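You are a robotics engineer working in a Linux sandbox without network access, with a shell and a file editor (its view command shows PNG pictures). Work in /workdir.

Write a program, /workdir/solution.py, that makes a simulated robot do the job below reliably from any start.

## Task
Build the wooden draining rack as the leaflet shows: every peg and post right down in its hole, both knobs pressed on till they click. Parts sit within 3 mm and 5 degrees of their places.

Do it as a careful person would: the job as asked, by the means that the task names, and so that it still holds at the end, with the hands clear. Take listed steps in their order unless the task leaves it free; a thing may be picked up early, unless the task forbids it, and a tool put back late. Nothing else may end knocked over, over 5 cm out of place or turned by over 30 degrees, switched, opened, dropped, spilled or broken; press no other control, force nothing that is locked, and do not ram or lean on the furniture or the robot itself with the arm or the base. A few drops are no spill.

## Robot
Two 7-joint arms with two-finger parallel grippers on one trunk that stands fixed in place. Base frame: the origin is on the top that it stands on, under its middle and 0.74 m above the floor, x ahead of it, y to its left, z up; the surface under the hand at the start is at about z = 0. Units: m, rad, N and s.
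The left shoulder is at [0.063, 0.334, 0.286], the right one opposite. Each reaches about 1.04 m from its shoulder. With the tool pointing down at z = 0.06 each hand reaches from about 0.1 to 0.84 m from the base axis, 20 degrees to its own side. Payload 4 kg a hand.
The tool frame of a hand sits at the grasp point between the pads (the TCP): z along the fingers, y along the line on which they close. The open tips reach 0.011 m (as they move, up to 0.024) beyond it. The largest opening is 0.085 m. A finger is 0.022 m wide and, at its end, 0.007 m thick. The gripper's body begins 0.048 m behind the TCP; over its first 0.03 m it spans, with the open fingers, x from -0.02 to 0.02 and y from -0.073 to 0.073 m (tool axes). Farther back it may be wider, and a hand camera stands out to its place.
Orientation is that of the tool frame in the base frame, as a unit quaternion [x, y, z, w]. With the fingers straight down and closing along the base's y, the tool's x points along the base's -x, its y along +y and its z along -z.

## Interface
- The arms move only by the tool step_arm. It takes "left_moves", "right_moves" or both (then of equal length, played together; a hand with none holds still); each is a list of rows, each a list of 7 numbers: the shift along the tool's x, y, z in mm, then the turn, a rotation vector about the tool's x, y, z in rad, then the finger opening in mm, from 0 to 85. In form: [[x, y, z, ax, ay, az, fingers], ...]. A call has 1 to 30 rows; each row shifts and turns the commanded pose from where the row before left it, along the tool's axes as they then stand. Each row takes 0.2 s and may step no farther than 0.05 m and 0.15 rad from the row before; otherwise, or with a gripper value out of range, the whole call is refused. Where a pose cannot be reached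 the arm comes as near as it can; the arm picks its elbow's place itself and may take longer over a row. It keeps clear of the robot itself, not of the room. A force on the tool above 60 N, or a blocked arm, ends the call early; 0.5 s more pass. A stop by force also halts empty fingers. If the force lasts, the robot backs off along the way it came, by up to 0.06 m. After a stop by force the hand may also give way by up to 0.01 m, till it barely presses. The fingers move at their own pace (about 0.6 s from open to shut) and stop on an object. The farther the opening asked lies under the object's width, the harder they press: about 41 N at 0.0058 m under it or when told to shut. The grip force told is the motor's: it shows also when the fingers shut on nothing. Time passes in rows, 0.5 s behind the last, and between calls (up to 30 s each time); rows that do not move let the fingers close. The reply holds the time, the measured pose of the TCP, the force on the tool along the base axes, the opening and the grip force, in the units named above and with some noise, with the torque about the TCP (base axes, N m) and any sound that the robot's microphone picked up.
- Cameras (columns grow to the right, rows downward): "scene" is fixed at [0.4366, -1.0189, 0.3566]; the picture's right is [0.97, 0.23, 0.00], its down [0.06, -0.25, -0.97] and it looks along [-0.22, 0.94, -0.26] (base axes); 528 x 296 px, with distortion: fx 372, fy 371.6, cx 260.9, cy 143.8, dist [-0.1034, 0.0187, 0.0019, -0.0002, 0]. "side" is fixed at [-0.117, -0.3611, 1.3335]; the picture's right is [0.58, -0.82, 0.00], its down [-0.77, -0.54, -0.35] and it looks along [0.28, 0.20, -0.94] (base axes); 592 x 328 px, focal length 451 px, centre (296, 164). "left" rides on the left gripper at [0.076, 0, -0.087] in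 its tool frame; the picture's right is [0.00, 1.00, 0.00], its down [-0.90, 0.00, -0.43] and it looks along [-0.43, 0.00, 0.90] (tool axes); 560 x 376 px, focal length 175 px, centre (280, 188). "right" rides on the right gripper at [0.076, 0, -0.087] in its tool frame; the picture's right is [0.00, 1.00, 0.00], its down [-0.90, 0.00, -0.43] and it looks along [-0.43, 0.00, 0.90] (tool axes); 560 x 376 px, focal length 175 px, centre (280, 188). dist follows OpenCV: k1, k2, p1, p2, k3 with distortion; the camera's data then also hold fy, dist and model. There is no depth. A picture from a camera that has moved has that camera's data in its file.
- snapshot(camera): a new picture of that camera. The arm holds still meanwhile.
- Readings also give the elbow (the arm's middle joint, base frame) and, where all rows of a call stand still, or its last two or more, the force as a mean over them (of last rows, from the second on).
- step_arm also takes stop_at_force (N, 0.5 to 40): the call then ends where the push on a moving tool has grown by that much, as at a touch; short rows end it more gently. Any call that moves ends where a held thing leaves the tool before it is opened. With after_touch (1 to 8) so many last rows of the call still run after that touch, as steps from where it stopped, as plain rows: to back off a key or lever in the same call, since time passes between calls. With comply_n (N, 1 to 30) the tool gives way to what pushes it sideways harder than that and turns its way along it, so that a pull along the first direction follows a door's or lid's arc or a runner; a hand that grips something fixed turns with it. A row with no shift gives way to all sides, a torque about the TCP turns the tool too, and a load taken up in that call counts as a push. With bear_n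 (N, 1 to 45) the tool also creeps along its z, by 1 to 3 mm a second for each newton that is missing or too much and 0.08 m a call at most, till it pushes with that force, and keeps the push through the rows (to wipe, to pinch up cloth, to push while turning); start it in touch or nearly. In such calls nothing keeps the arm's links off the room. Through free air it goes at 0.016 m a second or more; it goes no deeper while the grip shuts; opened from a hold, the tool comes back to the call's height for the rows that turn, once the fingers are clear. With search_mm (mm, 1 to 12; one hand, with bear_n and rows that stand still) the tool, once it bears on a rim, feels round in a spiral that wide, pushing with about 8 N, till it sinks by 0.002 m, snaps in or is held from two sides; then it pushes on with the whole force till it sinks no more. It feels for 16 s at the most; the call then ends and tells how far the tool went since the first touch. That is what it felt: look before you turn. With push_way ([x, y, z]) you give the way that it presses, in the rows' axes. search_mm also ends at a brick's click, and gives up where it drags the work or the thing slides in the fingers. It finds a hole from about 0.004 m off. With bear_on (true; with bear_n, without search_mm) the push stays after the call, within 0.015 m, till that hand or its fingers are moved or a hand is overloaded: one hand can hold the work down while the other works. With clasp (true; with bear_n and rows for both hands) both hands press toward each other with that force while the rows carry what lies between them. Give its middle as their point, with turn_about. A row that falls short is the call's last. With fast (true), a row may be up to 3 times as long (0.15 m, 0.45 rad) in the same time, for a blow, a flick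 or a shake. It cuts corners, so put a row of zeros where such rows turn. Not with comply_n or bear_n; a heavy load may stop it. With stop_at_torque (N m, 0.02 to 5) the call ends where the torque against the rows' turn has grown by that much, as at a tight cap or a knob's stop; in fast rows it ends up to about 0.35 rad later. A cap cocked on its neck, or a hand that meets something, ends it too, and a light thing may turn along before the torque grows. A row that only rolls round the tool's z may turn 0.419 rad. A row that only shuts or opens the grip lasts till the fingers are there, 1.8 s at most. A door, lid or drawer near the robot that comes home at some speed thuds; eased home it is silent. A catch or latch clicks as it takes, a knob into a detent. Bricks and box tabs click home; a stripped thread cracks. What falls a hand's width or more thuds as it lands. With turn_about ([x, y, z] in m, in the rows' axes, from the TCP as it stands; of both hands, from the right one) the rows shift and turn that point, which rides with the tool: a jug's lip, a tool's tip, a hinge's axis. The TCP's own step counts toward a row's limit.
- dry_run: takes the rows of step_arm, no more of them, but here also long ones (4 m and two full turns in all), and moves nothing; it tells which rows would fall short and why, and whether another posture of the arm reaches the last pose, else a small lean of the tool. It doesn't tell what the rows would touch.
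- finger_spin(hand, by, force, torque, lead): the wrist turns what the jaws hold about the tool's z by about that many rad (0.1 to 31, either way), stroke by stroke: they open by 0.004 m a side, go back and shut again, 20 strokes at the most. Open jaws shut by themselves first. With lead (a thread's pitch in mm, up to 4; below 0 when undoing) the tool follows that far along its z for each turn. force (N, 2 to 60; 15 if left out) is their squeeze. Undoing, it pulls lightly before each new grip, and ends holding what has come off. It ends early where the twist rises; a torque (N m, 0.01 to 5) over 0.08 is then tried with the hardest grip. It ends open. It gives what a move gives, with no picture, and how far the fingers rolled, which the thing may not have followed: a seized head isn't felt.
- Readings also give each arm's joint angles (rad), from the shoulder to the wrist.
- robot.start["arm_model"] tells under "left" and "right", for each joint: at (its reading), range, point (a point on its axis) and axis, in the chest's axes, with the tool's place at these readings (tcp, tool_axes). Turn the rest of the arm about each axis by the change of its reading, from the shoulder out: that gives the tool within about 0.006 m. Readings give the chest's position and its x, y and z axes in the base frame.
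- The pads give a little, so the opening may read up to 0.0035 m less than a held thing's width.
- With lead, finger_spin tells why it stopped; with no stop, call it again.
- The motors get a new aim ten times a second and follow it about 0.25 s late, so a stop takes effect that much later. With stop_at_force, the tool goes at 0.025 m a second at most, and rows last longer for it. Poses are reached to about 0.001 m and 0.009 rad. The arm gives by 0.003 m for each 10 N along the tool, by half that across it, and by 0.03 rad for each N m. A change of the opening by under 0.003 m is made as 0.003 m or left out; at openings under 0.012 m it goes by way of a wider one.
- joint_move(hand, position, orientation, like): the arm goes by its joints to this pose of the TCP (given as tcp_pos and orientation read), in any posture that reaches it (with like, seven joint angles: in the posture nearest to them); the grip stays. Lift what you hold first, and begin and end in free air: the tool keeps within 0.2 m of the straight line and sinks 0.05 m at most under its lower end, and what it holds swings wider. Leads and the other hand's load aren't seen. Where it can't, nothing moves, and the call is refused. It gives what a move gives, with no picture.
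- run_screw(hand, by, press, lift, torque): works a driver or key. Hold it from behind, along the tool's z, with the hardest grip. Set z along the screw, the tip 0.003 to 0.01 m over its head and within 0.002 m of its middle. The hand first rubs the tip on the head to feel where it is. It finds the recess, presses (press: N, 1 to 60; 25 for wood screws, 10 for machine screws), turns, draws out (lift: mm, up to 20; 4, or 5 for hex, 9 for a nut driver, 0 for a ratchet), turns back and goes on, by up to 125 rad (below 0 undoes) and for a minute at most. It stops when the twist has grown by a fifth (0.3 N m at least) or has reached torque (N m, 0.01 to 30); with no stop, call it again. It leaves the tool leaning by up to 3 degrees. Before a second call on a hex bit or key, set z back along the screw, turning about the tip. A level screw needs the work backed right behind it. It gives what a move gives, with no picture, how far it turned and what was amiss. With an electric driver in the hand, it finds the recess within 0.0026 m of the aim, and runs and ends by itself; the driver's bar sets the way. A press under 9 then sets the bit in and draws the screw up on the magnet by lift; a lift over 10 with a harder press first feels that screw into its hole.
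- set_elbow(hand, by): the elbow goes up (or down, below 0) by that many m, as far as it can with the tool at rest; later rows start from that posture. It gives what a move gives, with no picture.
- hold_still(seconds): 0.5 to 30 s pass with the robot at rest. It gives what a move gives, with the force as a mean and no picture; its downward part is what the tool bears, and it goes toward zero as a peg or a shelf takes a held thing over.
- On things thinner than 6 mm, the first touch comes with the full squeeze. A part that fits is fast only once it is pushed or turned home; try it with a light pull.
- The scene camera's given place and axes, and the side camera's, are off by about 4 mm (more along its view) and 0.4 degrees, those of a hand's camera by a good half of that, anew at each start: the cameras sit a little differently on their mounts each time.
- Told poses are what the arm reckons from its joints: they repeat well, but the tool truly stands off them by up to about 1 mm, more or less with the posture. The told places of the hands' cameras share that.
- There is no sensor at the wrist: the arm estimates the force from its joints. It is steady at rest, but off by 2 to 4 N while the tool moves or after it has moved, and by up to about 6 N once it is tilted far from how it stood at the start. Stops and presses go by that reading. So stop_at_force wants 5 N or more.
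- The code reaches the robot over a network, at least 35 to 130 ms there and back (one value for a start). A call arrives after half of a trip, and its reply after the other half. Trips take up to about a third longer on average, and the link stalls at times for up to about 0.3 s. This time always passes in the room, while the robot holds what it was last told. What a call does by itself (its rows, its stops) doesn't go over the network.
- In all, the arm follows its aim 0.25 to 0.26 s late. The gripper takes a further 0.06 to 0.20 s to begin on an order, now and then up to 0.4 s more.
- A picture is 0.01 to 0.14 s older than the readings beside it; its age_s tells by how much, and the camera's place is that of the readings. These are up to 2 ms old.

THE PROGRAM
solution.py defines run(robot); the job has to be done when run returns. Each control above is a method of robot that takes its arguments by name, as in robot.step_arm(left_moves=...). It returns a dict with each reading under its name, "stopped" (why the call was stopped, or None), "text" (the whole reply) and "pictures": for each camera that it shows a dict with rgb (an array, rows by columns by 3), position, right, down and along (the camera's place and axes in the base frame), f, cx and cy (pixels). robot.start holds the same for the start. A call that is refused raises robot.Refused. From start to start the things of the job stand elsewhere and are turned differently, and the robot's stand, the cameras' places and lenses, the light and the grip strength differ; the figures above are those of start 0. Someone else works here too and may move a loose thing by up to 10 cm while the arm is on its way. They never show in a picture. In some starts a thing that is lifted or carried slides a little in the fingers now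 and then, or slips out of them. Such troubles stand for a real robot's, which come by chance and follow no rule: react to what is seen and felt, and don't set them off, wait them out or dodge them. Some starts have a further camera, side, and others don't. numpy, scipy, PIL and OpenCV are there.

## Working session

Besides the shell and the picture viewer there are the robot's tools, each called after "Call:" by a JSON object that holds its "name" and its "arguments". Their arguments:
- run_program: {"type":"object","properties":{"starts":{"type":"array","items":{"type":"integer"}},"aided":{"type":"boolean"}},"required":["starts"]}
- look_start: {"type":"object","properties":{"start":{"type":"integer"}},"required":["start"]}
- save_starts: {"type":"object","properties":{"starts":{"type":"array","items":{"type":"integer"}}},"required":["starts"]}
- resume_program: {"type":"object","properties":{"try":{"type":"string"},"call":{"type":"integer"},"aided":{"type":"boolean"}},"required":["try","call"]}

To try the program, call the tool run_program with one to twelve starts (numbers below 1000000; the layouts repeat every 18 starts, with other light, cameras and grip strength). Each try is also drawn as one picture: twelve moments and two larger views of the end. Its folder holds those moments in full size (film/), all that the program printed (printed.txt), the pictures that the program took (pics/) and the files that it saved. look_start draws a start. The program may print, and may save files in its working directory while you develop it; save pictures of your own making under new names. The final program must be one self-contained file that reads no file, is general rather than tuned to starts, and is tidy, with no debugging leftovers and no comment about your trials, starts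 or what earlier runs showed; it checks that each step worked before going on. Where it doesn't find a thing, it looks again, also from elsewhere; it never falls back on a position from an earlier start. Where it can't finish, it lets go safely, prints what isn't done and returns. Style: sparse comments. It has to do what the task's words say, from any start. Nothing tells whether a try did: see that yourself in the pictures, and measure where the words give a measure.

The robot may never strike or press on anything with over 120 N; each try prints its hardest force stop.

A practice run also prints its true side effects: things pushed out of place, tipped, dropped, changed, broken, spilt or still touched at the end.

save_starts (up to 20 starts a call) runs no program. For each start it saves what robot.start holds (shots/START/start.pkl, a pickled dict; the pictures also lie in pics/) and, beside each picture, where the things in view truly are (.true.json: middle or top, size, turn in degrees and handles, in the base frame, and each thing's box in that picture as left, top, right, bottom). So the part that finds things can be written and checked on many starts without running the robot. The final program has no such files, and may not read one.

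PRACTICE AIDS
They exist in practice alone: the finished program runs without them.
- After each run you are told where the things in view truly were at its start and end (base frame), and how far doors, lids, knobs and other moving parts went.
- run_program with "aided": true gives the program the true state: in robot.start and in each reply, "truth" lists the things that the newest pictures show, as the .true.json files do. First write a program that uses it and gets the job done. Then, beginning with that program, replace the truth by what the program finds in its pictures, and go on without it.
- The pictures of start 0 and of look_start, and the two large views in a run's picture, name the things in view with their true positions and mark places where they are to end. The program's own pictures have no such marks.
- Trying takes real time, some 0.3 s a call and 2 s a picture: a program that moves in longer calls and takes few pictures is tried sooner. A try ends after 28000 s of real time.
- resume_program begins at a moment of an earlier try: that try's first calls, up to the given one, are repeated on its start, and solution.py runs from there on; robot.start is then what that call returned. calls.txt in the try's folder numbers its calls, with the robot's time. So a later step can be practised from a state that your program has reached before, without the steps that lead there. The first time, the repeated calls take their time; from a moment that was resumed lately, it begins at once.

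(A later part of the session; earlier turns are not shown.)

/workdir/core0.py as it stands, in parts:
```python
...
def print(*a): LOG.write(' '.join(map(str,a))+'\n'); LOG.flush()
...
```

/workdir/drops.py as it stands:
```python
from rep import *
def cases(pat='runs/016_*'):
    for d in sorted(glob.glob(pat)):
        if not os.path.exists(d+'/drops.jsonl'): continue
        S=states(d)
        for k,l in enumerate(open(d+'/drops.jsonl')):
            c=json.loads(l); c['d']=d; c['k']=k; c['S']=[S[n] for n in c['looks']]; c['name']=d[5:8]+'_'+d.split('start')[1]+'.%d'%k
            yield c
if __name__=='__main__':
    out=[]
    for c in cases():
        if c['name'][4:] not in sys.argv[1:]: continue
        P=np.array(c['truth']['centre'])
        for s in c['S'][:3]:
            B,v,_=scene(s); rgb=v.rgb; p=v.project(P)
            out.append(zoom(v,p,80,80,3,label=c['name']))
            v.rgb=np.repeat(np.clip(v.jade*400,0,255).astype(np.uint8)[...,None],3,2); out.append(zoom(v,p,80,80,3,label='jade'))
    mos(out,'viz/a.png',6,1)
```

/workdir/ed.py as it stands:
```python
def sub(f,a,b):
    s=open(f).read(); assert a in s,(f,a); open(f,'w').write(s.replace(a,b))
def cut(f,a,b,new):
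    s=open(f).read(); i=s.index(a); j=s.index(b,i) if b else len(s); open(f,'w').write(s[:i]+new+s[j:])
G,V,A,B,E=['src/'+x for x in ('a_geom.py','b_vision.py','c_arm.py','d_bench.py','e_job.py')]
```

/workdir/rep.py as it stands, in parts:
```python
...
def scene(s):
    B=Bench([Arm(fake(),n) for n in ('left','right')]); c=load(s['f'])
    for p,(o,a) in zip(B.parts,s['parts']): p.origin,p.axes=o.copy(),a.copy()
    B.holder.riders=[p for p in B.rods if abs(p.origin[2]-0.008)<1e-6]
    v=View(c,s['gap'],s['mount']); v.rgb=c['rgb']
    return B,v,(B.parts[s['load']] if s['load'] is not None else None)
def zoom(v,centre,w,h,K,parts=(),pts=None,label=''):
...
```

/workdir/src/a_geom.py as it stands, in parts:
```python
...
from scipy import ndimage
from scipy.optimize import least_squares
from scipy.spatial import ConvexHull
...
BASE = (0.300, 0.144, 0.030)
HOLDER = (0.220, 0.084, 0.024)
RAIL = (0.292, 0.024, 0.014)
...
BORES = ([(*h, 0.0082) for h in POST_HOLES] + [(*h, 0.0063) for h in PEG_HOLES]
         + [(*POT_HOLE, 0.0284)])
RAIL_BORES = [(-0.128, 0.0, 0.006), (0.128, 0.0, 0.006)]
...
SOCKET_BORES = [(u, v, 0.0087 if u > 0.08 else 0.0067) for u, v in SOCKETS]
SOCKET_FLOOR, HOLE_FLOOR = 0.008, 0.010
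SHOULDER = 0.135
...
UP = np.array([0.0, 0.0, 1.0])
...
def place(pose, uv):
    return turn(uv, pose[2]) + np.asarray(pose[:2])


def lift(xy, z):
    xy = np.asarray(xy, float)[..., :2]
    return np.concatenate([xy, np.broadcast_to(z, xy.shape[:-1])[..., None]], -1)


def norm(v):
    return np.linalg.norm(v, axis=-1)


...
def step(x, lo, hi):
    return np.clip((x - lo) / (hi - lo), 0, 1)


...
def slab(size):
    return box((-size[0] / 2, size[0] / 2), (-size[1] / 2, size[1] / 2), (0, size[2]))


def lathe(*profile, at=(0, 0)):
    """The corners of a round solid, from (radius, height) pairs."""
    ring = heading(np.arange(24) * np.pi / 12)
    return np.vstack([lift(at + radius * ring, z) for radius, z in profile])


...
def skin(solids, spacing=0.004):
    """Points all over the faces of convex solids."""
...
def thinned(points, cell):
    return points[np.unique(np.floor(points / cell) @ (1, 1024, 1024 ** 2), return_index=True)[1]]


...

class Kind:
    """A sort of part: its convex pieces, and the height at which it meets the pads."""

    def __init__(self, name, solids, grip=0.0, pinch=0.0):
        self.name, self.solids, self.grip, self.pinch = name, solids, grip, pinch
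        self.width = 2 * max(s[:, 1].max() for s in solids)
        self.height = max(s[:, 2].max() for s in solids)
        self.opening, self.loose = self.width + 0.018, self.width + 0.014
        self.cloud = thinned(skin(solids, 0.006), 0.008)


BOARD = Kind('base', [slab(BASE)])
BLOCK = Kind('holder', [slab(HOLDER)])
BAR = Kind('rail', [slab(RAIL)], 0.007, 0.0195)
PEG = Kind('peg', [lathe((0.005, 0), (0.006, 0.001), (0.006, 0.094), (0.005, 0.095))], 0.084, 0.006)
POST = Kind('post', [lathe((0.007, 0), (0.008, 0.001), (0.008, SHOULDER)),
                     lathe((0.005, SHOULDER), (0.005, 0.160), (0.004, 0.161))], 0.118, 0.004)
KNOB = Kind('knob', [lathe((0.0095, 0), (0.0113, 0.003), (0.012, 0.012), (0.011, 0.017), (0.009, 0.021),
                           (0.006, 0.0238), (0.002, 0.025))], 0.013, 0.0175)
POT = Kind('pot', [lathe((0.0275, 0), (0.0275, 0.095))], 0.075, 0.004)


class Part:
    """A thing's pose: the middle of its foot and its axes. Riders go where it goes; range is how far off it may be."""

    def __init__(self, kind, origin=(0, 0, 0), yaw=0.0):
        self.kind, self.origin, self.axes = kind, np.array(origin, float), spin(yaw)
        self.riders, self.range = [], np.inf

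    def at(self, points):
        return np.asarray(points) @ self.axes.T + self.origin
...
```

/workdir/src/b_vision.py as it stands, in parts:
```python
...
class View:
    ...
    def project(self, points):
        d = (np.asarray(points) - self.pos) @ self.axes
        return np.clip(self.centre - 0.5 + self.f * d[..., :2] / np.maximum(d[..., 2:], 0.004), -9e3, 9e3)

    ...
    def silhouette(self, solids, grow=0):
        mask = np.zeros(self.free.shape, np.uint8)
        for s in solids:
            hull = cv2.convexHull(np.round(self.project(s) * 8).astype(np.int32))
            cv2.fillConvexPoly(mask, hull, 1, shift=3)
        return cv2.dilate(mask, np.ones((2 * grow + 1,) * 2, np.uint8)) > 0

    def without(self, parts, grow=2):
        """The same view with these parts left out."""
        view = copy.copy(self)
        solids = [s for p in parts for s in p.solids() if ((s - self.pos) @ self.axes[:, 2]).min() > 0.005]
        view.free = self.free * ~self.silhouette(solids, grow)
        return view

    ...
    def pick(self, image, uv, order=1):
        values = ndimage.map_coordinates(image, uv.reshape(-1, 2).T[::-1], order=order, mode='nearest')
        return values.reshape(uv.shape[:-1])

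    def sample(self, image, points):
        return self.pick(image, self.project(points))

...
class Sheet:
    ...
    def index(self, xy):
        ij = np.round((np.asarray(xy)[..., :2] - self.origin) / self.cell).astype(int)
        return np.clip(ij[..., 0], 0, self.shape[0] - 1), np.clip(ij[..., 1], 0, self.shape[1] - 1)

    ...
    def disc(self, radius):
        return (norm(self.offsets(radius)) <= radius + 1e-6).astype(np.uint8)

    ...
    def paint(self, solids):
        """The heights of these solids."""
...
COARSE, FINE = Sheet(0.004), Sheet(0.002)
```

View /workdir/viz/a.png

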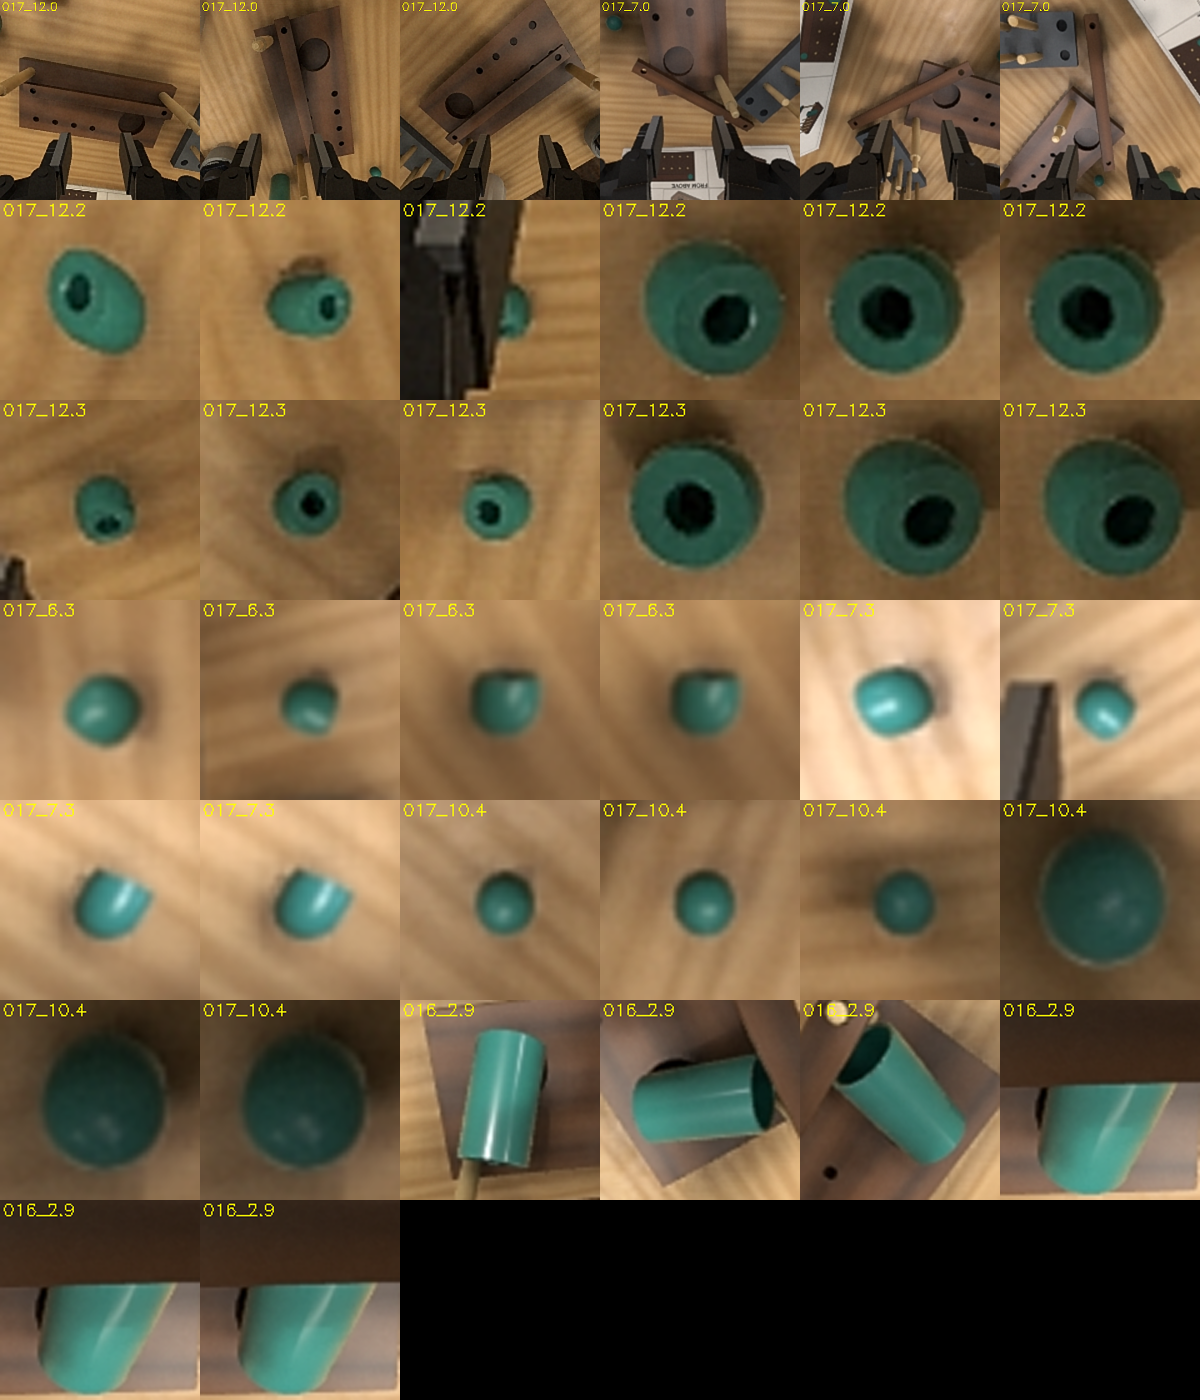

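```bash
cd /workdir
cat > src/d2_fallen.py <<'E'


# ---------------------------------------------------------------- finding what has fallen

class Clues:
    """What a view says for or against a fallen part, pixel by pixel.

    The layers hold what counts for any face of it, what counts only for faces
    that are lit from above, and what counts for its dark openings.
    """

    def __init__(self, view, kind, base, holder, known):
        self.view = view
        on_base, on_holder = (view.silhouette(p.solids()) for p in (base, holder))
        plain = ~(on_base | on_holder)
        free = view.without(known).free
        dark = step(-view.light, *((1.0, 1.5) if kind is POT else (1.3, 1.9)))
        lit = np.zeros_like(free)
        if kind is BAR:
            solid = (view.wood - 0.5) * ~view.silhouette(base.solids(), 2)
        elif kind in (KNOB, POT):
            solid = np.maximum(view.teal - 0.5, -0.5 * (1 - dark))
        else:
            tan = step(view.yellow, -0.2, -0.1) * step(view.red, -0.3, -0.2)
            inside, outside = (ndimage.binary_erosion(m, iterations=2, border_value=1) for m in (~plain, plain))
            pale, weight = np.log(np.maximum(view.jade, 0) + 0.05), view.table * outside * free + 1e-4
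            pale -= cv2.GaussianBlur(pale * weight, (0, 0), 9) / cv2.GaussianBlur(weight, (0, 0), 9)
            solid, lit = (tan - 0.5) * inside, (tan * step(pale, 0.05, 0.25) - 0.5) * ~inside * (outside | (pale > 0.15))
        self.layers = np.float32(np.stack([solid, lit, dark - 0.5], -1) * free[..., None])
        self.layers[0] = 0
        self.sums = self.layers.cumsum(1) - self.layers / 2

    def within(self, points):
        """Each layer's total over the outline of these points, in square metres."""
        hull = cv2.convexHull(np.float32(self.view.project(points)))[:, 0]
        hull = np.vstack([hull, hull[:1]])
        length = np.r_[0, np.cumsum(norm(hull[1:] - hull[:-1]))]
        u, v = (np.float32(np.interp(np.linspace(0, length[-1], 241), length, c)) for c in hull.T)
        sums = cv2.remap(self.sums, u[None, 1::2], v[None, 1::2], cv2.INTER_LINEAR, borderMode=cv2.BORDER_REPLICATE)
        offset = points.mean(0) - self.view.pos
        return (v[2::2] - v[:-2:2]) @ sums[0] * max(offset @ self.view.axes[:, 2], 0) ** 3 / norm(offset) / self.view.f ** 2

    def support(self, kind, origin, axes):
        """How much the view speaks for the part lying so."""
        solids = [s @ axes.T + origin for s in kind.solids]
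        steep = axes[2, 2] ** 2
        total = sum(self.within(s) for s in solids) @ (1, 1 - steep, 0)
        if kind in (PEG, POST):
            total += 4 * steep * self.within(solids[-1][-24:] if axes[2, 2] > 0 else solids[0][:24])[1]
        for mouth in kind.mouths:
            ring = mouth @ axes.T + origin
            if (self.view.pos - ring[0]) @ axes[:, 2] * (mouth[0, 2] - kind.height / 2) > 0:
                total += 2 * self.within(ring)[2]
        return total / kind.area


def attitude(yaw, lean, roll):
    return Rotation.from_euler('ZYX', [yaw, lean, roll]).as_matrix()


def attitudes(kind):
    """The ways in which a part may lie, as yaw, lean and roll, and whether it rests so by itself."""
    pace = min(0.018 / np.ptp(kind.cloud, axis=0).max(), 0.5)
    limit = {BAR: 0.6, PEG: np.pi / 2, KNOB: 0}.get(kind, np.pi)
    leans = [(a, False) for a in np.arange(pace, limit, pace)] + [(a, True) for a in kind.rests]
    for (lean, rests), roll in itertools.product(leans, (0, np.pi / 2) if kind is BAR else (0,)):
        count = int(2 * np.pi / pace * (1 if kind is BAR else np.sin(lean))) + 1
        for yaw in np.arange(count) * 2 * np.pi / count:
            yield np.array([yaw, lean, roll]), rests


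def guesses(clues, kind, ground, area):
    """Likely poses, from dropping the part onto the ground in every attitude wherever the views show something."""
    cells, heights = COARSE.xy[area], np.arange(0.002, 0.2, 0.004)
    volume = np.zeros((*COARSE.shape, len(heights), 2), np.float32)
    points = lift(cells[:, None] + 0 * heights[:, None], heights)
    for c in clues:
        uv = np.float32(c.view.project(points))
        volume[area] += np.concatenate([cv2.remap(c.layers, part, None, cv2.INTER_LINEAR)[..., :2]
                                        for part in np.array_split(uv, 4)]) / len(clues)
    peaks = volume.sum(-1).max(-1)
    hot = peaks > max(np.sort(peaks, None)[-400], 0.1)
    cells = COARSE.xy[area & (cv2.dilate(np.uint8(hot), COARSE.disc(0.012)) > 0)]
    found = []
    for angles, rests in attitudes(kind) if len(cells) else ():
        axes = attitude(*angles)
        steep = axes[2, 2] ** 2
        probes, outer = ((p - kind.middle) @ axes.T for p in (kind.probes, kind.cloud))
        ij = COARSE.index(cells[:, None] + probes[:, :2])
        sunk = probes[:, 2].min() - outer[:, 2].min()
        z = (ground[ij] - probes[:, 2]).max(1) + sunk
        values = volume[(*ij, np.clip((z[:, None] + probes[:, 2]) / 0.004, 0, len(heights) - 1).astype(int))]
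        score = values.mean(1) @ (1, 1 - steep) + 0.5 * steep * values[:, probes[:, 2].argmax(), 1] + 0.03 * rests
        k = score.argmax()
        found.append((score[k], np.r_[cells[k], z[k], angles], rests))
    best = []
    for _, pose, rests in sorted(found, key=lambda f: -f[0]):
        marks = (kind.probes[[0, -1]] - kind.middle) @ attitude(*pose[3:]).T + pose[:3]
        if len(best) < 14 and all(norm(marks - m).max() > 0.012 or (r, p[5]) != (rests, pose[5]) for p, r, m in best):
            best.append((pose, rests, marks))
    return [b[:2] for b in best]


def polish(clues, kind, pose, rests):
    """The pose near this one that the views speak for most, and how much they do."""
    swing = 0.008 / np.ptp(kind.cloud, axis=0).max()
    steps = np.diag([0.003, 0.003, 0.003, swing, swing, 0])[[0, 1, 3] if rests else [0, 1, 2, 3, 4]]

    def doubt(x):
        trial = pose + x @ steps
        axes = attitude(*trial[3:])
        return -np.mean([c.support(kind, trial[:3] - axes @ kind.middle, axes) for c in clues])
    simplex = np.vstack([np.zeros(len(steps)), np.eye(len(steps))])
    best = minimize(doubt, simplex[0], method='Nelder-Mead',
                    options=dict(initial_simplex=simplex, xatol=0.05, fatol=0.001, maxfev=160))
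    return 0.03 * rests - best.fun, pose + best.x @ steps, rests
E
cat > e10.py <<'E'
from ed import *
sub(G,"from scipy.optimize import least_squares","from scipy.optimize import least_squares, minimize")
cut(G,"class Kind:","class Part:",'''class Kind:
    """A sort of part: its convex pieces, where it meets the pads, the leans at which it rests, its openings."""

    def __init__(self, name, solids, grip=0.0, pinch=0.0, rests=(0.0,), mouths=()):
        self.name, self.solids, self.grip, self.pinch, self.rests, self.mouths = name, solids, grip, pinch, rests, mouths
        self.width = 2 * max(s[:, 1].max() for s in solids)
        self.height = max(s[:, 2].max() for s in solids)
        self.opening, self.loose = self.width + 0.018, self.width + 0.014
        self.cloud, self.middle = thinned(skin(solids, 0.006), 0.008), self.height / 2 * UP
        size = np.ptp(np.vstack(solids), axis=0)
        self.area = self.width * size.max()
        long = np.eye(3)[size.argmax()]
        self.probes = np.linspace(-0.5, 0.5, 12)[:, None] * long * (size.max() - 0.006) + self.middle


BOARD = Kind('base', [slab(BASE)])
BLOCK = Kind('holder', [slab(HOLDER)])
BAR = Kind('rail', [slab(RAIL)], 0.007, 0.0195,
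           mouths=[lathe((r, z), at=(u, v)) for u, v, r in RAIL_BORES for z in (0, RAIL[2])])
PEG = Kind('peg', [lathe((0.005, 0), (0.006, 0.001), (0.006, 0.094), (0.005, 0.095))], 0.084, 0.006, (0, np.pi / 2))
POST = Kind('post', [lathe((0.007, 0), (0.008, 0.001), (0.008, SHOULDER)),
                     lathe((0.005, SHOULDER), (0.005, 0.160), (0.004, 0.161))], 0.118, 0.004, (0, np.pi / 2))
KNOB = Kind('knob', [lathe((0.0095, 0), (0.0113, 0.003), (0.012, 0.012), (0.011, 0.017), (0.009, 0.021),
                           (0.006, 0.0238), (0.002, 0.025))], 0.013, 0.0175, (0, 1.55, 2.76), [lathe((0.005, 0))])
POT = Kind('pot', [lathe((0.0275, 0), (0.0275, 0.095))], 0.075, 0.004, (0, np.pi / 2, np.pi), [lathe((0.025, 0.095))])


''')
E
python3 e10.py; mv src/d2_fallen.py src/d_afallen.py
cat > t16.py <<'E'
from drops import *
def ground_of(B):
    g=COARSE.paint(B.base.solids()+B.holder.solids())
    for stand,bores,floor in ((B.base,BORES,HOLE_FLOOR),(B.holder,SOCKET_BORES,SOCKET_FLOOR)):
        for u,v,r in bores: g[norm(COARSE.xy-place(stand.pose,(u,v)))<r]=floor
    return g
sel=sys.argv[1:]; out=[]; prev={}; cur=None
for c in cases('runs/01[67]_*'):
    if c['d']!=cur: cur=c['d']; prev={}
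    if not c['truth']: continue
    if sel and not any(c['name'][4:].split('.')[0]==s.split('.')[0] for s in sel): continue
    views=[scene(s)[1] for s in c['S'][:3]]; B=scene(c['S'][0])[0]; part=B.parts[c['part']]; kind=part.kind
    for i,(o,a) in prev.items(): B.parts[i].origin,B.parts[i].axes=o,a
    known=[p for p in B.parts[2:] if p is not part and p.origin[0]>-0.9]
    t0=time.time()
    clues=[Clues(v,kind,B.base,B.holder,known) for v in views]
    area=(norm(COARSE.xy-c['at'][:2])<0.4)&(COARSE.xy[...,0]>-0.02)&(COARSE.xy[...,0]<0.54)&(abs(COARSE.xy[...,1])<0.46)
    G=guesses(clues,kind,ground_of(B),area); t1=time.time()
    R=sorted([polish(clues,kind,*g) for g in G],key=lambda r:-r[0])
    T=np.array(c['truth']['centre'])
    if not R: print(c['name'],'none'); continue
    s,p,rests=R[0]; A=attitude(*p[3:]); lean=np.degrees(np.arccos(A[2,2]))
    alt=[r for r in R if norm(r[1][:3]-p[:3])>0.015 or (attitude(*r[1][3:])[:,2]@A[:,2])**(2 if kind in(PEG,BAR) else 1)<0.7]
    err=(p[:3]-T)*1000; tl=c['truth']['tilt']; dl=min(abs(lean-tl),abs(180-lean-tl)) if kind in (PEG,BAR) else abs(lean-tl)
    bad=norm(err)>4 or dl>6
    if bad or not os.environ.get('Q'): print(c['name'],kind.name,'%.2f'%s,'alt %.2f'%(alt[0][0] if alt else 0),'R' if rests else '-',err.round(0),'lean %.0f/%d'%(lean,tl),'z',T[2],'t%.0f+%.0f'%(t1-t0,time.time()-t1),'BAD' if bad else '')
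    part.axes=A; part.origin=p[:3]-A@kind.middle
    if not bad: prev[c['part']]=(part.origin,part.axes)
    else:
        G=guesses(clues,kind,ground_of(B),norm(COARSE.xy-T[:2])<0.05)
        if G:
            q=max([polish(clues,kind,*g) for g in G],key=lambda r:r[0]); A=attitude(*q[1][3:]); prev[c['part']]=(q[1][:3]-A@kind.middle,A); print('    local %.2f'%q[0],((q[1][:3]-T)*1000).round(0),np.degrees(q[1][4]).round())
    if c['name'][4:] in sel:
        for v,cl in zip(views,clues):
            w=100 if kind is not BAR else 200
            out.append(zoom(v,v.project(T),w,w,240/w,[part],label=c['name']))
            v.rgb=np.clip(128+250*cl.layers*(1,1,0.4),0,255).astype(np.uint8); out.append(zoom(v,v.project(T),w,w,240/w))
if out: mos(out,'viz/a.png',6,1)
E
timeout 560 python3 t16.py 1.0 2.0 2>&1 | tail -40
```

```text
016_1.0 knob 0.27 alt 0.23 R [-0.  0. -0.] lean 0/0 z 0.013 t0+0 
016_1.1 knob 0.27 alt 0.23 R [-1.  0. -0.] lean 0/0 z 0.013 t0+0 
016_1.2 peg 0.28 alt 0.25 R [  78. -255.  -12.] lean 90/0 z 0.048 t1+1 BAD
    local 0.14 [-1.  0. -2.] 0.0
016_1.3 peg 0.22 alt 0.00 R [-3. -0. -0.] lean 90/90 z 0.036 t1+1 
016_1.4 peg 0.20 alt 0.19 R [   9. -356.  -36.] lean 90/0 z 0.072 t1+1 BAD
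    local 0.17 [-1. -1. -1.] 0.0
016_1.5 peg 0.16 alt 0.15 R [  5.  66. -42.] lean 90/0 z 0.078 t1+1 BAD
    local 0.16 [  9.  36. -39.] 78.0
016_1.6 peg 0.20 alt 0.19 R [  77. -284.  -12.] lean 90/0 z 0.048 t1+1 BAD
    local 0.10 [ 0.  0. -2.] 0.0
016_1.7 peg 0.17 alt 0.10 R [-2. -0. -2.] lean 0/0 z 0.078 t1+1 
016_1.8 peg 0.16 alt 0.14 R [ 26.   3. -42.] lean 90/0 z 0.078 t1+1 BAD
    local 0.16 [ 26.   3. -42.] 90.0
016_1.9 peg 0.53 alt 0.45 R [-1.  1. -0.] lean 90/90 z 0.036 t1+1 
016_1.10 pot 0.33 alt 0.33 - [  1. -14. -25.] lean 109/90 z 0.028 t1+1 BAD
    local 0.33 [  0. -13. -22.] 109.0
016_2.0 knob 0.31 alt 0.29 R [-1.  1.  0.] lean 89/89 z 0.012 t0+0 
016_2.1 knob 0.32 alt 0.31 R [-0. -3.  1.] lean 0/88 z 0.012 t0+0 BAD
    local 0.32 [-0. -3.  1.] 0.0
016_2.2 peg 0.15 alt 0.11 R [-1.  0. -1.] lean 0/0 z 0.072 t1+1 
016_2.3 peg 0.35 alt 0.00 R [-1. -2.  2.] lean 90/85 z 0.034 t1+1 
016_2.4 peg 0.14 alt 0.09 R [-1.  2. -1.] lean 0/0 z 0.072 t0+1 
016_2.5 peg 0.27 alt 0.27 R [ 124. -240.  -12.] lean 90/0 z 0.048 t1+1 BAD
    local 0.11 [ 0. -1. -2.] 0.0
016_2.6 peg 0.26 alt 0.26 R [ 162. -188.   30.] lean 90/90 z 0.006 t1+1 BAD
    local 0.10 [-1. -1.  0.] 90.0
016_2.7 peg 0.25 alt 0.25 R [ 152. -181.   22.] lean 90/100 z 0.014 t1+0 BAD
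    local 0.19 [69. 18.  4.] 68.0
016_2.8 peg 0.27 alt 0.27 R [ 234. -268.   30.] lean 90/90 z 0.006 t1+1 BAD
    local 0.08 [1. 0. 0.] 90.0
016_2.9 pot 0.46 alt 0.45 - [  1.  -0. -20.] lean 67/63 z 0.055 t1+0 BAD
    local 0.46 [  1.  -0. -20.] 67.0
```

```bash
cd /workdir && cat > t17.py <<'E'
from drops import *
out=[]
C={c['name'][4:]:c for c in cases('runs/01[67]_*')}
for n in sys.argv[1:]:
    n,k=n.split(':'); c=C[n]; s=c['S'][int(k)]; B,v,_=scene(s); part=B.parts[c['part']]
    cl=Clues(v,part.kind,B.base,B.holder,[p for p in B.parts[2:] if p is not part and p.origin[0]>-0.9])
    out.append(zoom(v,(280,150),400,300,1,label=n))
    v.rgb=np.clip(128+250*cl.layers*(1,1,0.0),0,255).astype(np.uint8); out.append(zoom(v,(280,150),400,300,1))
    v.rgb=np.repeat(np.clip(v.yellow*400+200,0,255).astype(np.uint8)[...,None],3,2); out.append(zoom(v,(280,150),400,300,1))
mos(out,'viz/a.png',3,1)
E
python3 t17.py 1.2:1 2.6:0 2.8:2
```

```text
(no output)
```

View /workdir/viz/a.png

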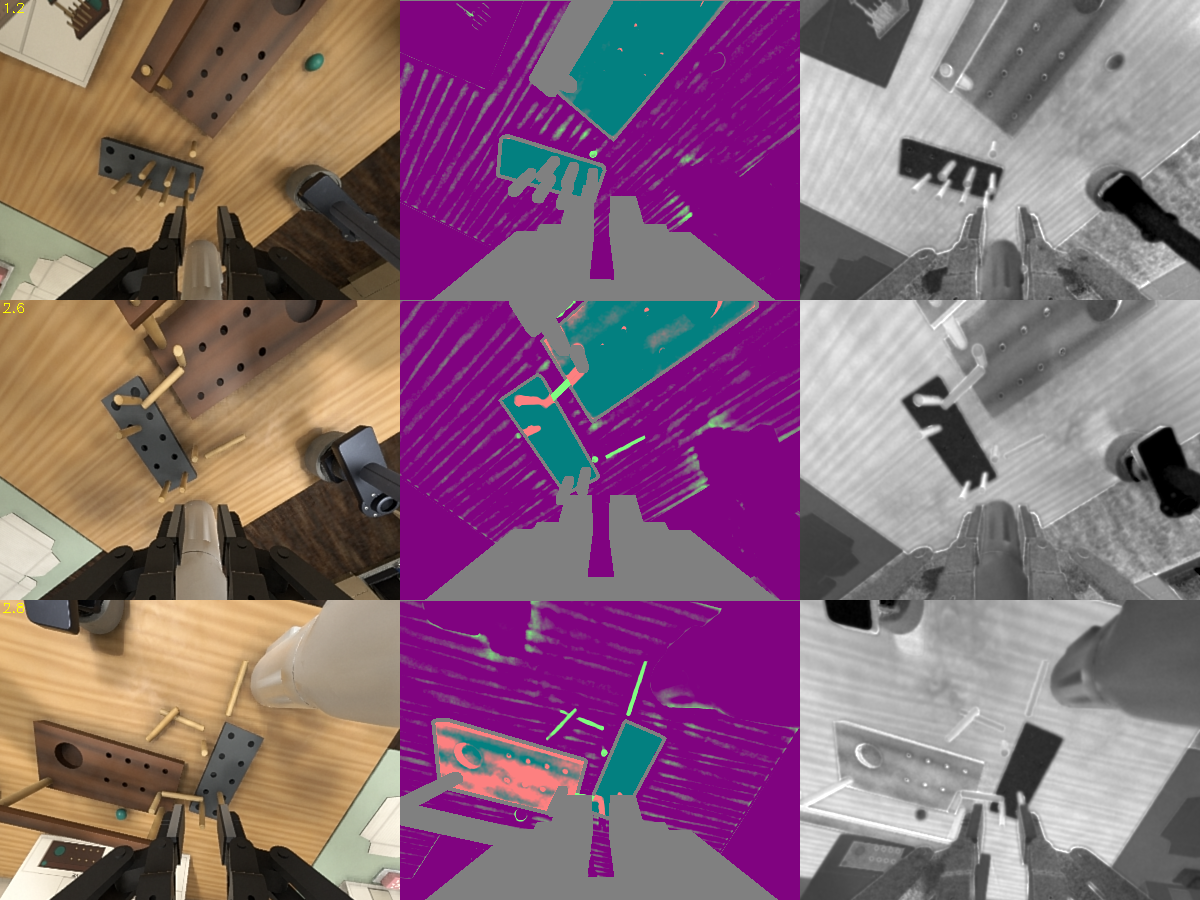

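```bash
cd /workdir && cat > t18.py <<'E'
from drops import *
P=[];N=[];PB=[];NB=[]
for c in cases('runs/01[67]_*'):
    if not c['truth']: continue
    t=c['truth']; T=np.array(t['centre'])
    if t['name'] not in('plate peg','rail post'): continue
    for s in c['S'][:3]:
        B,v,_=scene(s); known=[p for p in B.parts if p.origin[0]>-0.9]
        free=v.without(known,4).free; w=v.table*free+1e-4
        D=[im-cv2.GaussianBlur(im*w,(0,0),9)/cv2.GaussianBlur(w,(0,0),9) for im in (v.light,v.red,v.yellow)]
        p=T+[0,0,0.003] if t['tilt']==90 else np.r_[T[:2],t['foot_top_z'][1]]
        if t['tilt'] in(0,90) and v.pick(free,v.project(p[None]),0)[0]: P.append([v.sample(d,p[None])[0] for d in D]+[t['tilt']])
        m=ndimage.binary_erosion((free>0)&(v.table>0.9),iterations=4); X=np.stack([d[m] for d in D],1); N.append(X[::50])
        onb=ndimage.binary_erosion(v.silhouette(B.base.solids()),iterations=2)&(v.without(known[1:],3).free>0)
        L=np.stack([v.light,v.red,v.yellow],-1); NB.append(L[onb][::40])
        if t['foot_top_z'][0]>0.02 and t['tilt'] in (0,90):
            q=T[None] if t['tilt']==90 else T+np.array([[0,0,-0.03],[0,0,0],[0,0,0.03]])
            ok=v.pick(v.without(known[2:],3).free,v.project(q),0)>0
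            PB+=list(np.stack([v.sample(L[...,i],q) for i in range(3)],1)[ok])
P=np.array(P);N=np.vstack(N);PB=np.array(PB);NB=np.vstack(NB)
for t in (0,90): print(t,(P[:,3]==t).sum(),np.percentile(P[P[:,3]==t,:3],[5,50,95],0).T.round(3).tolist())
print('grain',np.percentile(N,[1,50,99],0).T.round(3).tolist())
for k in (0,2,4,6,9,15):
    a=P[:,0]-k*P[:,1]; b=N[:,0]-k*N[:,1]; print(k,np.percentile(a,[5,20,50]).round(2),np.percentile(b,[90,98,99.5]).round(2),(np.percentile(a,20)/np.percentile(b,98)).round(2))
print('rod on stand',np.percentile(PB,[5,50,95],0).T.round(2).tolist(),'base',np.percentile(NB,[2,50,95],0).T.round(2).tolist())
for k in (0,0.1,0.2):
  for m in (1,2):
    f=lambda X:m*X[:,1]-X[:,2]-k*X[:,0]; print(k,m,np.percentile(f(PB),[50,80,95]).round(2),np.percentile(f(NB),[3,10,50]).round(2))
E
python3 t18.py
```

```text
0 11 [[0.217, 0.372, 0.488], [-0.086, -0.08, -0.033], [-0.09, -0.069, 0.007]]
90 32 [[0.047, 0.194, 0.313], [-0.072, -0.043, -0.007], [-0.055, -0.023, 0.034]]
grain [[-0.145, 0.007, 0.13], [-0.023, -0.0, 0.029], [-0.031, 0.001, 0.041]]
0 [0.06 0.14 0.21] [0.06 0.11 0.16] 1.36
2 [0.1  0.18 0.31] [0.09 0.13 0.19] 1.33
4 [0.14 0.21 0.4 ] [0.12 0.17 0.23] 1.26
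6 [0.17 0.24 0.5 ] [0.14 0.21 0.27] 1.14
9 [0.22 0.27 0.64] [0.19 0.27 0.34] 1.03
15 [0.29 0.37 0.93] [0.27 0.39 0.49] 0.96
rod on stand [[-0.64, -0.24, 0.24], [-0.07, 0.01, 0.07], [-0.08, 0.03, 0.16]] base [[-1.53, -0.41, -0.11], [-0.09, 0.02, 0.1], [-0.31, -0.21, -0.07]]
0 1 [-0.03 -0.01  0.02] [0.09 0.18 0.22]
0 2 [-0.03 -0.    0.01] [0.08 0.15 0.24]
0.1 1 [-0.01  0.01  0.04] [0.16 0.22 0.26]
0.1 2 [-0.    0.04  0.06] [0.12 0.18 0.28]
0.2 1 [0.02 0.05 0.08] [0.2  0.24 0.3 ]
0.2 2 [0.03 0.07 0.14] [0.14 0.2  0.33]
```

```bash
cd /workdir && cat > e10.py <<'E'
from ed import *
F='src/d_afallen.py'
cut(F,"            tan = step(view.yellow","        self.layers =","""            tan = step(view.yellow, -0.25, -0.15) * step(view.yellow - view.red + 0.1 * view.light, -0.13, -0.07)
            inside, outside = (ndimage.binary_erosion(m, iterations=2, border_value=1) for m in (~plain, plain))
            pale, weight = view.light - 2 * view.red, view.table * outside * free + 1e-4
            pale -= cv2.GaussianBlur(pale * weight, (0, 0), 6) / cv2.GaussianBlur(weight, (0, 0), 6)
            solid, lit = (tan - 0.5) * inside, (tan * step(pale, 0.07, 0.22) - 0.3) * outside
""")
sub(F,"""        offset = points.mean(0) - self.view.pos
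        return (v[2::2] - v[:-2:2]) @ sums[0] * max(offset @ self.view.axes[:, 2], 0) ** 3 / norm(offset) / self.view.f ** 2
""","""        return (v[2::2] - v[:-2:2]) @ sums[0]

    def pixel(self, point):
        \"\"\"The area that a pixel covers at this point.\"\"\"
        offset = point - self.view.pos
        return max(offset @ self.view.axes[:, 2], 0) ** 3 / norm(offset) / self.view.f ** 2
""")
sub(F,", in square metres.",".")
sub(F,"return total / kind.area","return total")
sub(F,"""
    def doubt(x):""","""    weights = np.array([c.pixel(pose[:3]) for c in clues]) / kind.area / len(clues)

    def doubt(x):""")
sub(F,"return -np.mean([c.support(kind, trial[:3] - axes @ kind.middle, axes) for c in clues])","return -weights @ [c.support(kind, trial[:3] - axes @ kind.middle, axes) for c in clues]")
sub('t16.py',"alt=[r for r in R if","far=[r for r in R if norm(r[1][:3]-p[:3])>0.06]\n    alt=[r for r in R if")
sub('t16.py',"'alt %.2f'%(alt[0][0] if alt else 0)","'alt %.2f far %.2f'%(alt[0][0] if alt else 0,far[0][0] if far else 0)")
sub('t16.py',",'t%.0f+%.0f'%(t1-t0,time.time()-t1)","")
E
python3 e10.py; timeout 560 python3 t16.py 2>&1 | cut -c5-
```

```text
kdir/t16.py:22: RuntimeWarning: invalid value encountered in arccos
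p,rests=R[0]; A=attitude(*p[3:]); lean=np.degrees(np.arccos(A[2,2]))
1.0 knob 0.27 alt 0.23 far 0.00 R [-0.  0. -0.] lean 0/0 z 0.013 
1.1 knob 0.27 alt 0.23 far 0.00 R [-1.  0. -0.] lean 0/0 z 0.013 
1.2 peg 0.26 alt 0.00 far 0.00 R [-1.  0. -2.] lean 0/0 z 0.048 
1.3 peg 0.21 alt 0.18 far 0.18 R [-0.  1. -0.] lean 90/90 z 0.036 
1.4 peg 0.21 alt 0.12 far 0.12 - [ 0. -1.  5.] lean 0/0 z 0.072 BAD
local 0.21 [-0. -1.  5.] 1.0
1.5 peg 0.17 alt 0.09 far 0.09 R [ 73. -36. -72.] lean 90/0 z 0.078 BAD
local 0.09 [ 1.  1. -2.] 0.0
1.6 peg 0.18 alt 0.00 far 0.00 R [-0.  1. -2.] lean nan/0 z 0.048 
1.7 peg 0.13 alt 0.04 far 0.04 R [-2.  1. -2.] lean 0/0 z 0.078 
1.8 peg 0.16 alt 0.06 far 0.02 - [-0.  3. -2.] lean 1/0 z 0.078 
1.9 peg 0.51 alt 0.38 far 0.38 R [-1.  1. -0.] lean 90/90 z 0.036 
1.10 pot 0.32 alt 0.27 far 0.20 R [-0. -2. -0.] lean 90/90 z 0.028 
2.0 knob 0.31 alt 0.29 far 0.00 R [-1.  1.  0.] lean 89/89 z 0.012 
2.1 knob 0.32 alt 0.31 far 0.00 R [-1. -3.  1.] lean 0/88 z 0.012 BAD
local 0.32 [-1. -3.  1.] 0.0
2.2 peg 0.13 alt 0.11 far 0.11 R [-1.  0. -1.] lean 0/0 z 0.072 
2.3 peg 0.38 alt 0.00 far 0.00 R [-1. -1.  2.] lean 90/85 z 0.034 
2.4 peg 0.13 alt 0.11 far 0.11 R [-1.  2. -1.] lean nan/0 z 0.072 
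2.5 peg 0.24 alt 0.11 far 0.11 R [ 0. -2. -2.] lean 0/0 z 0.048 
2.6 peg 0.28 alt 0.21 far 0.21 R [-1. -1.  0.] lean 90/90 z 0.006 
2.7 peg 0.17 alt 0.11 far 0.10 R [-3. -2. -8.] lean 90/100 z 0.014 BAD
local 0.17 [-3. -2. -8.] 90.0
2.8 peg 0.24 alt 0.21 far 0.21 R [0. 0. 0.] lean 90/90 z 0.006 
2.9 pot 0.44 alt 0.40 far 0.00 - [ 1. -1. -8.] lean 65/63 z 0.055 BAD
local 0.44 [ 1. -1. -8.] 65.0
3.0 knob 0.31 alt 0.28 far 0.06 R [ 0.  1. -0.] lean 0/0 z 0.013 
3.2 peg 0.17 alt 0.15 far 0.11 R [  88. -153.  -72.] lean 90/0 z 0.078 BAD
local 0.11 [ 0. -0. -2.] 0.0
3.3 peg 0.30 alt 0.08 far 0.08 R [1. 0. 0.] lean 90/90 z 0.006 
3.4 peg 0.13 alt 0.05 far 0.05 R [-1.  0. -1.] lean 0/0 z 0.072 
3.5 peg 0.26 alt 0.00 far 0.00 R [ 0. -1. -2.] lean 0/0 z 0.048 
3.6 peg 0.43 alt 0.00 far 0.00 R [ 1. -1.  0.] lean 90/90 z 0.006 
3.7 peg 0.06 alt 0.05 far 0.05 - [ 12. -19. -44.] lean 4/90 z 0.006 BAD
local 0.06 [ 21. -28. -44.] 174.0
3.8 peg 0.41 alt 0.00 far 0.00 R [-2. -1.  0.] lean 90/90 z 0.006 
3.9 pot 0.38 alt 0.34 far 0.21 R [-1.  0.  1.] lean 90/90 z 0.027 
4.0 knob 0.33 alt 0.29 far 0.00 R [ 0. -1. -0.] lean 0/0 z 0.013 
4.1 knob 0.35 alt 0.35 far 0.00 R [ 1. -1.  1.] lean 0/89 z 0.012 BAD
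local 0.35 [ 1. -1.  1.] 0.0
4.2 peg 0.15 alt 0.11 far 0.11 R [-175. -256.    0.] lean 90/90 z 0.006 BAD
local 0.09 [2. 7. 0.] 90.0
4.3 peg 0.11 alt 0.10 far 0.09 R [  1. -20.   0.] lean 90/90 z 0.006 BAD
local 0.12 [  2. -22.   0.] 90.0
4.4 peg 0.29 alt 0.25 far 0.25 R [ 0. -1.  0.] lean 90/90 z 0.03 
4.5 peg 0.13 alt 0.11 far 0.11 R [ -95. -170.  -49.] lean 90/12 z 0.055 BAD
local 0.11 [-4.  3. 17.] 13.0
4.6 peg 0.20 alt 0.19 far 0.19 R [-2. -3.  0.] lean 90/90 z 0.006 
4.7 peg 0.32 alt 0.18 far 0.15 R [ 50. 148.  24.] lean 90/90 z 0.006 BAD
local 0.15 [-3. -2.  0.] 90.0
4.8 peg 0.31 alt 0.07 far 0.07 R [156.  -4.  24.] lean 90/90 z 0.006 BAD
local 0.10 [ 31.  11. -41.] 174.0
4.9 pot 0.34 alt 0.30 far 0.00 R [-0.  2. -0.] lean 90/90 z 0.028 
10.0 post 0.15 alt 0.14 far 0.00 R [2. 4. 0.] lean 90/90 z 0.008 BAD
local 0.15 [-0.  2.  0.] 90.0
10.1 post 0.06 alt 0.02 far 0.00 R [ 1. -0. -1.] lean 0/0 z 0.081 
10.2 pot 0.11 alt 0.05 far 0.00 R [ 2.  0. -1.] lean 0/0 z 0.048 
10.3 knob 0.32 alt 0.32 far 0.00 R [-1. -3.  1.] lean 0/88 z 0.012 BAD
local 0.32 [-1. -3.  1.] 0.0
10.4 knob 0.27 alt 0.23 far 0.00 R [-1. -0. -0.] lean 0/0 z 0.013 
10.5 rail 0.40 alt 0.31 far 0.00 R [0. 1. 0.] lean 0/0 z 0.007 
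12.0 rail 0.13 alt 0.06 far 0.06 R [ 337. -111.  -30.] lean 0/0 z 0.037 BAD
local 0.02 [ 7. -1. -0.] 0.0
12.1 pot 0.33 alt 0.29 far 0.00 R [-1.  2. -0.] lean 90/90 z 0.028 
12.2 knob 0.27 alt 0.26 far 0.00 R [ 0. -1. -1.] lean 89/158 z 0.013 BAD
local 0.27 [ 0. -1. -1.] 89.0
12.3 knob 0.33 alt 0.32 far 0.00 R [ 1.  0. -1.] lean 89/158 z 0.013 BAD
local 0.33 [ 1.  0. -1.] 89.0
6.0 post 0.05 alt 0.05 far 0.00 - [10.  9.  7.] lean 166/12 z 0.088 BAD
local 0.05 [10.  9.  7.] 166.0
6.1 post 0.47 alt 0.44 far 0.00 R [-0.  1. -0.] lean 90/90 z 0.038 
6.2 pot 0.22 alt 0.18 far 0.00 R [-1.  0. -0.] lean 90/90 z 0.028 
6.3 knob 0.26 alt 0.25 far 0.00 R [-2. -1.  1.] lean 0/89 z 0.012 BAD
local 0.26 [-2. -1.  1.] 0.0
6.4 knob 0.27 alt 0.25 far 0.00 R [0. 3. 1.] lean 0/88 z 0.012 BAD
local 0.27 [0. 3. 1.] 0.0
6.5 none
7.0 rail 0.21 alt 0.17 far 0.00 - [-1. -0. -3.] lean 9/166 z 0.033 
7.1 pot 0.35 alt 0.30 far 0.00 R [-1.  1. -0.] lean 90/90 z 0.028 
7.2 knob 0.26 alt 0.23 far 0.00 R [-2.  1. -0.] lean 0/0 z 0.013 
7.3 knob 0.29 alt 0.27 far 0.00 R [0. 3. 0.] lean 89/89 z 0.012 
8.0 none
8.1 pot 0.23 alt 0.23 far 0.00 R [-1. -3. -1.] lean 90/90 z 0.028 
8.2 knob 0.22 alt 0.22 far 0.00 R [ 18. 195.  -0.] lean 0/0 z 0.013 BAD
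local 0.08 [-1. -3. -1.] 89.0
9.0 rail 0.39 alt 0.32 far 0.00 R [ 0. -2.  0.] lean 0/0 z 0.007 
9.1 pot 0.33 alt 0.30 far 0.00 R [ 1.  1. -0.] lean 90/90 z 0.028 
9.2 knob 0.33 alt 0.32 far 0.00 R [ 1. -1. -1.] lean 0/0 z 0.043 
9.3 knob 0.22 alt 0.22 far 0.00 R [ 1. -1.  0.] lean 89/88 z 0.012 
```

```bash
cd /workdir && python3 t17.py 6.5:1 8.0:1 12.2:3
```

```text
(no output)
```

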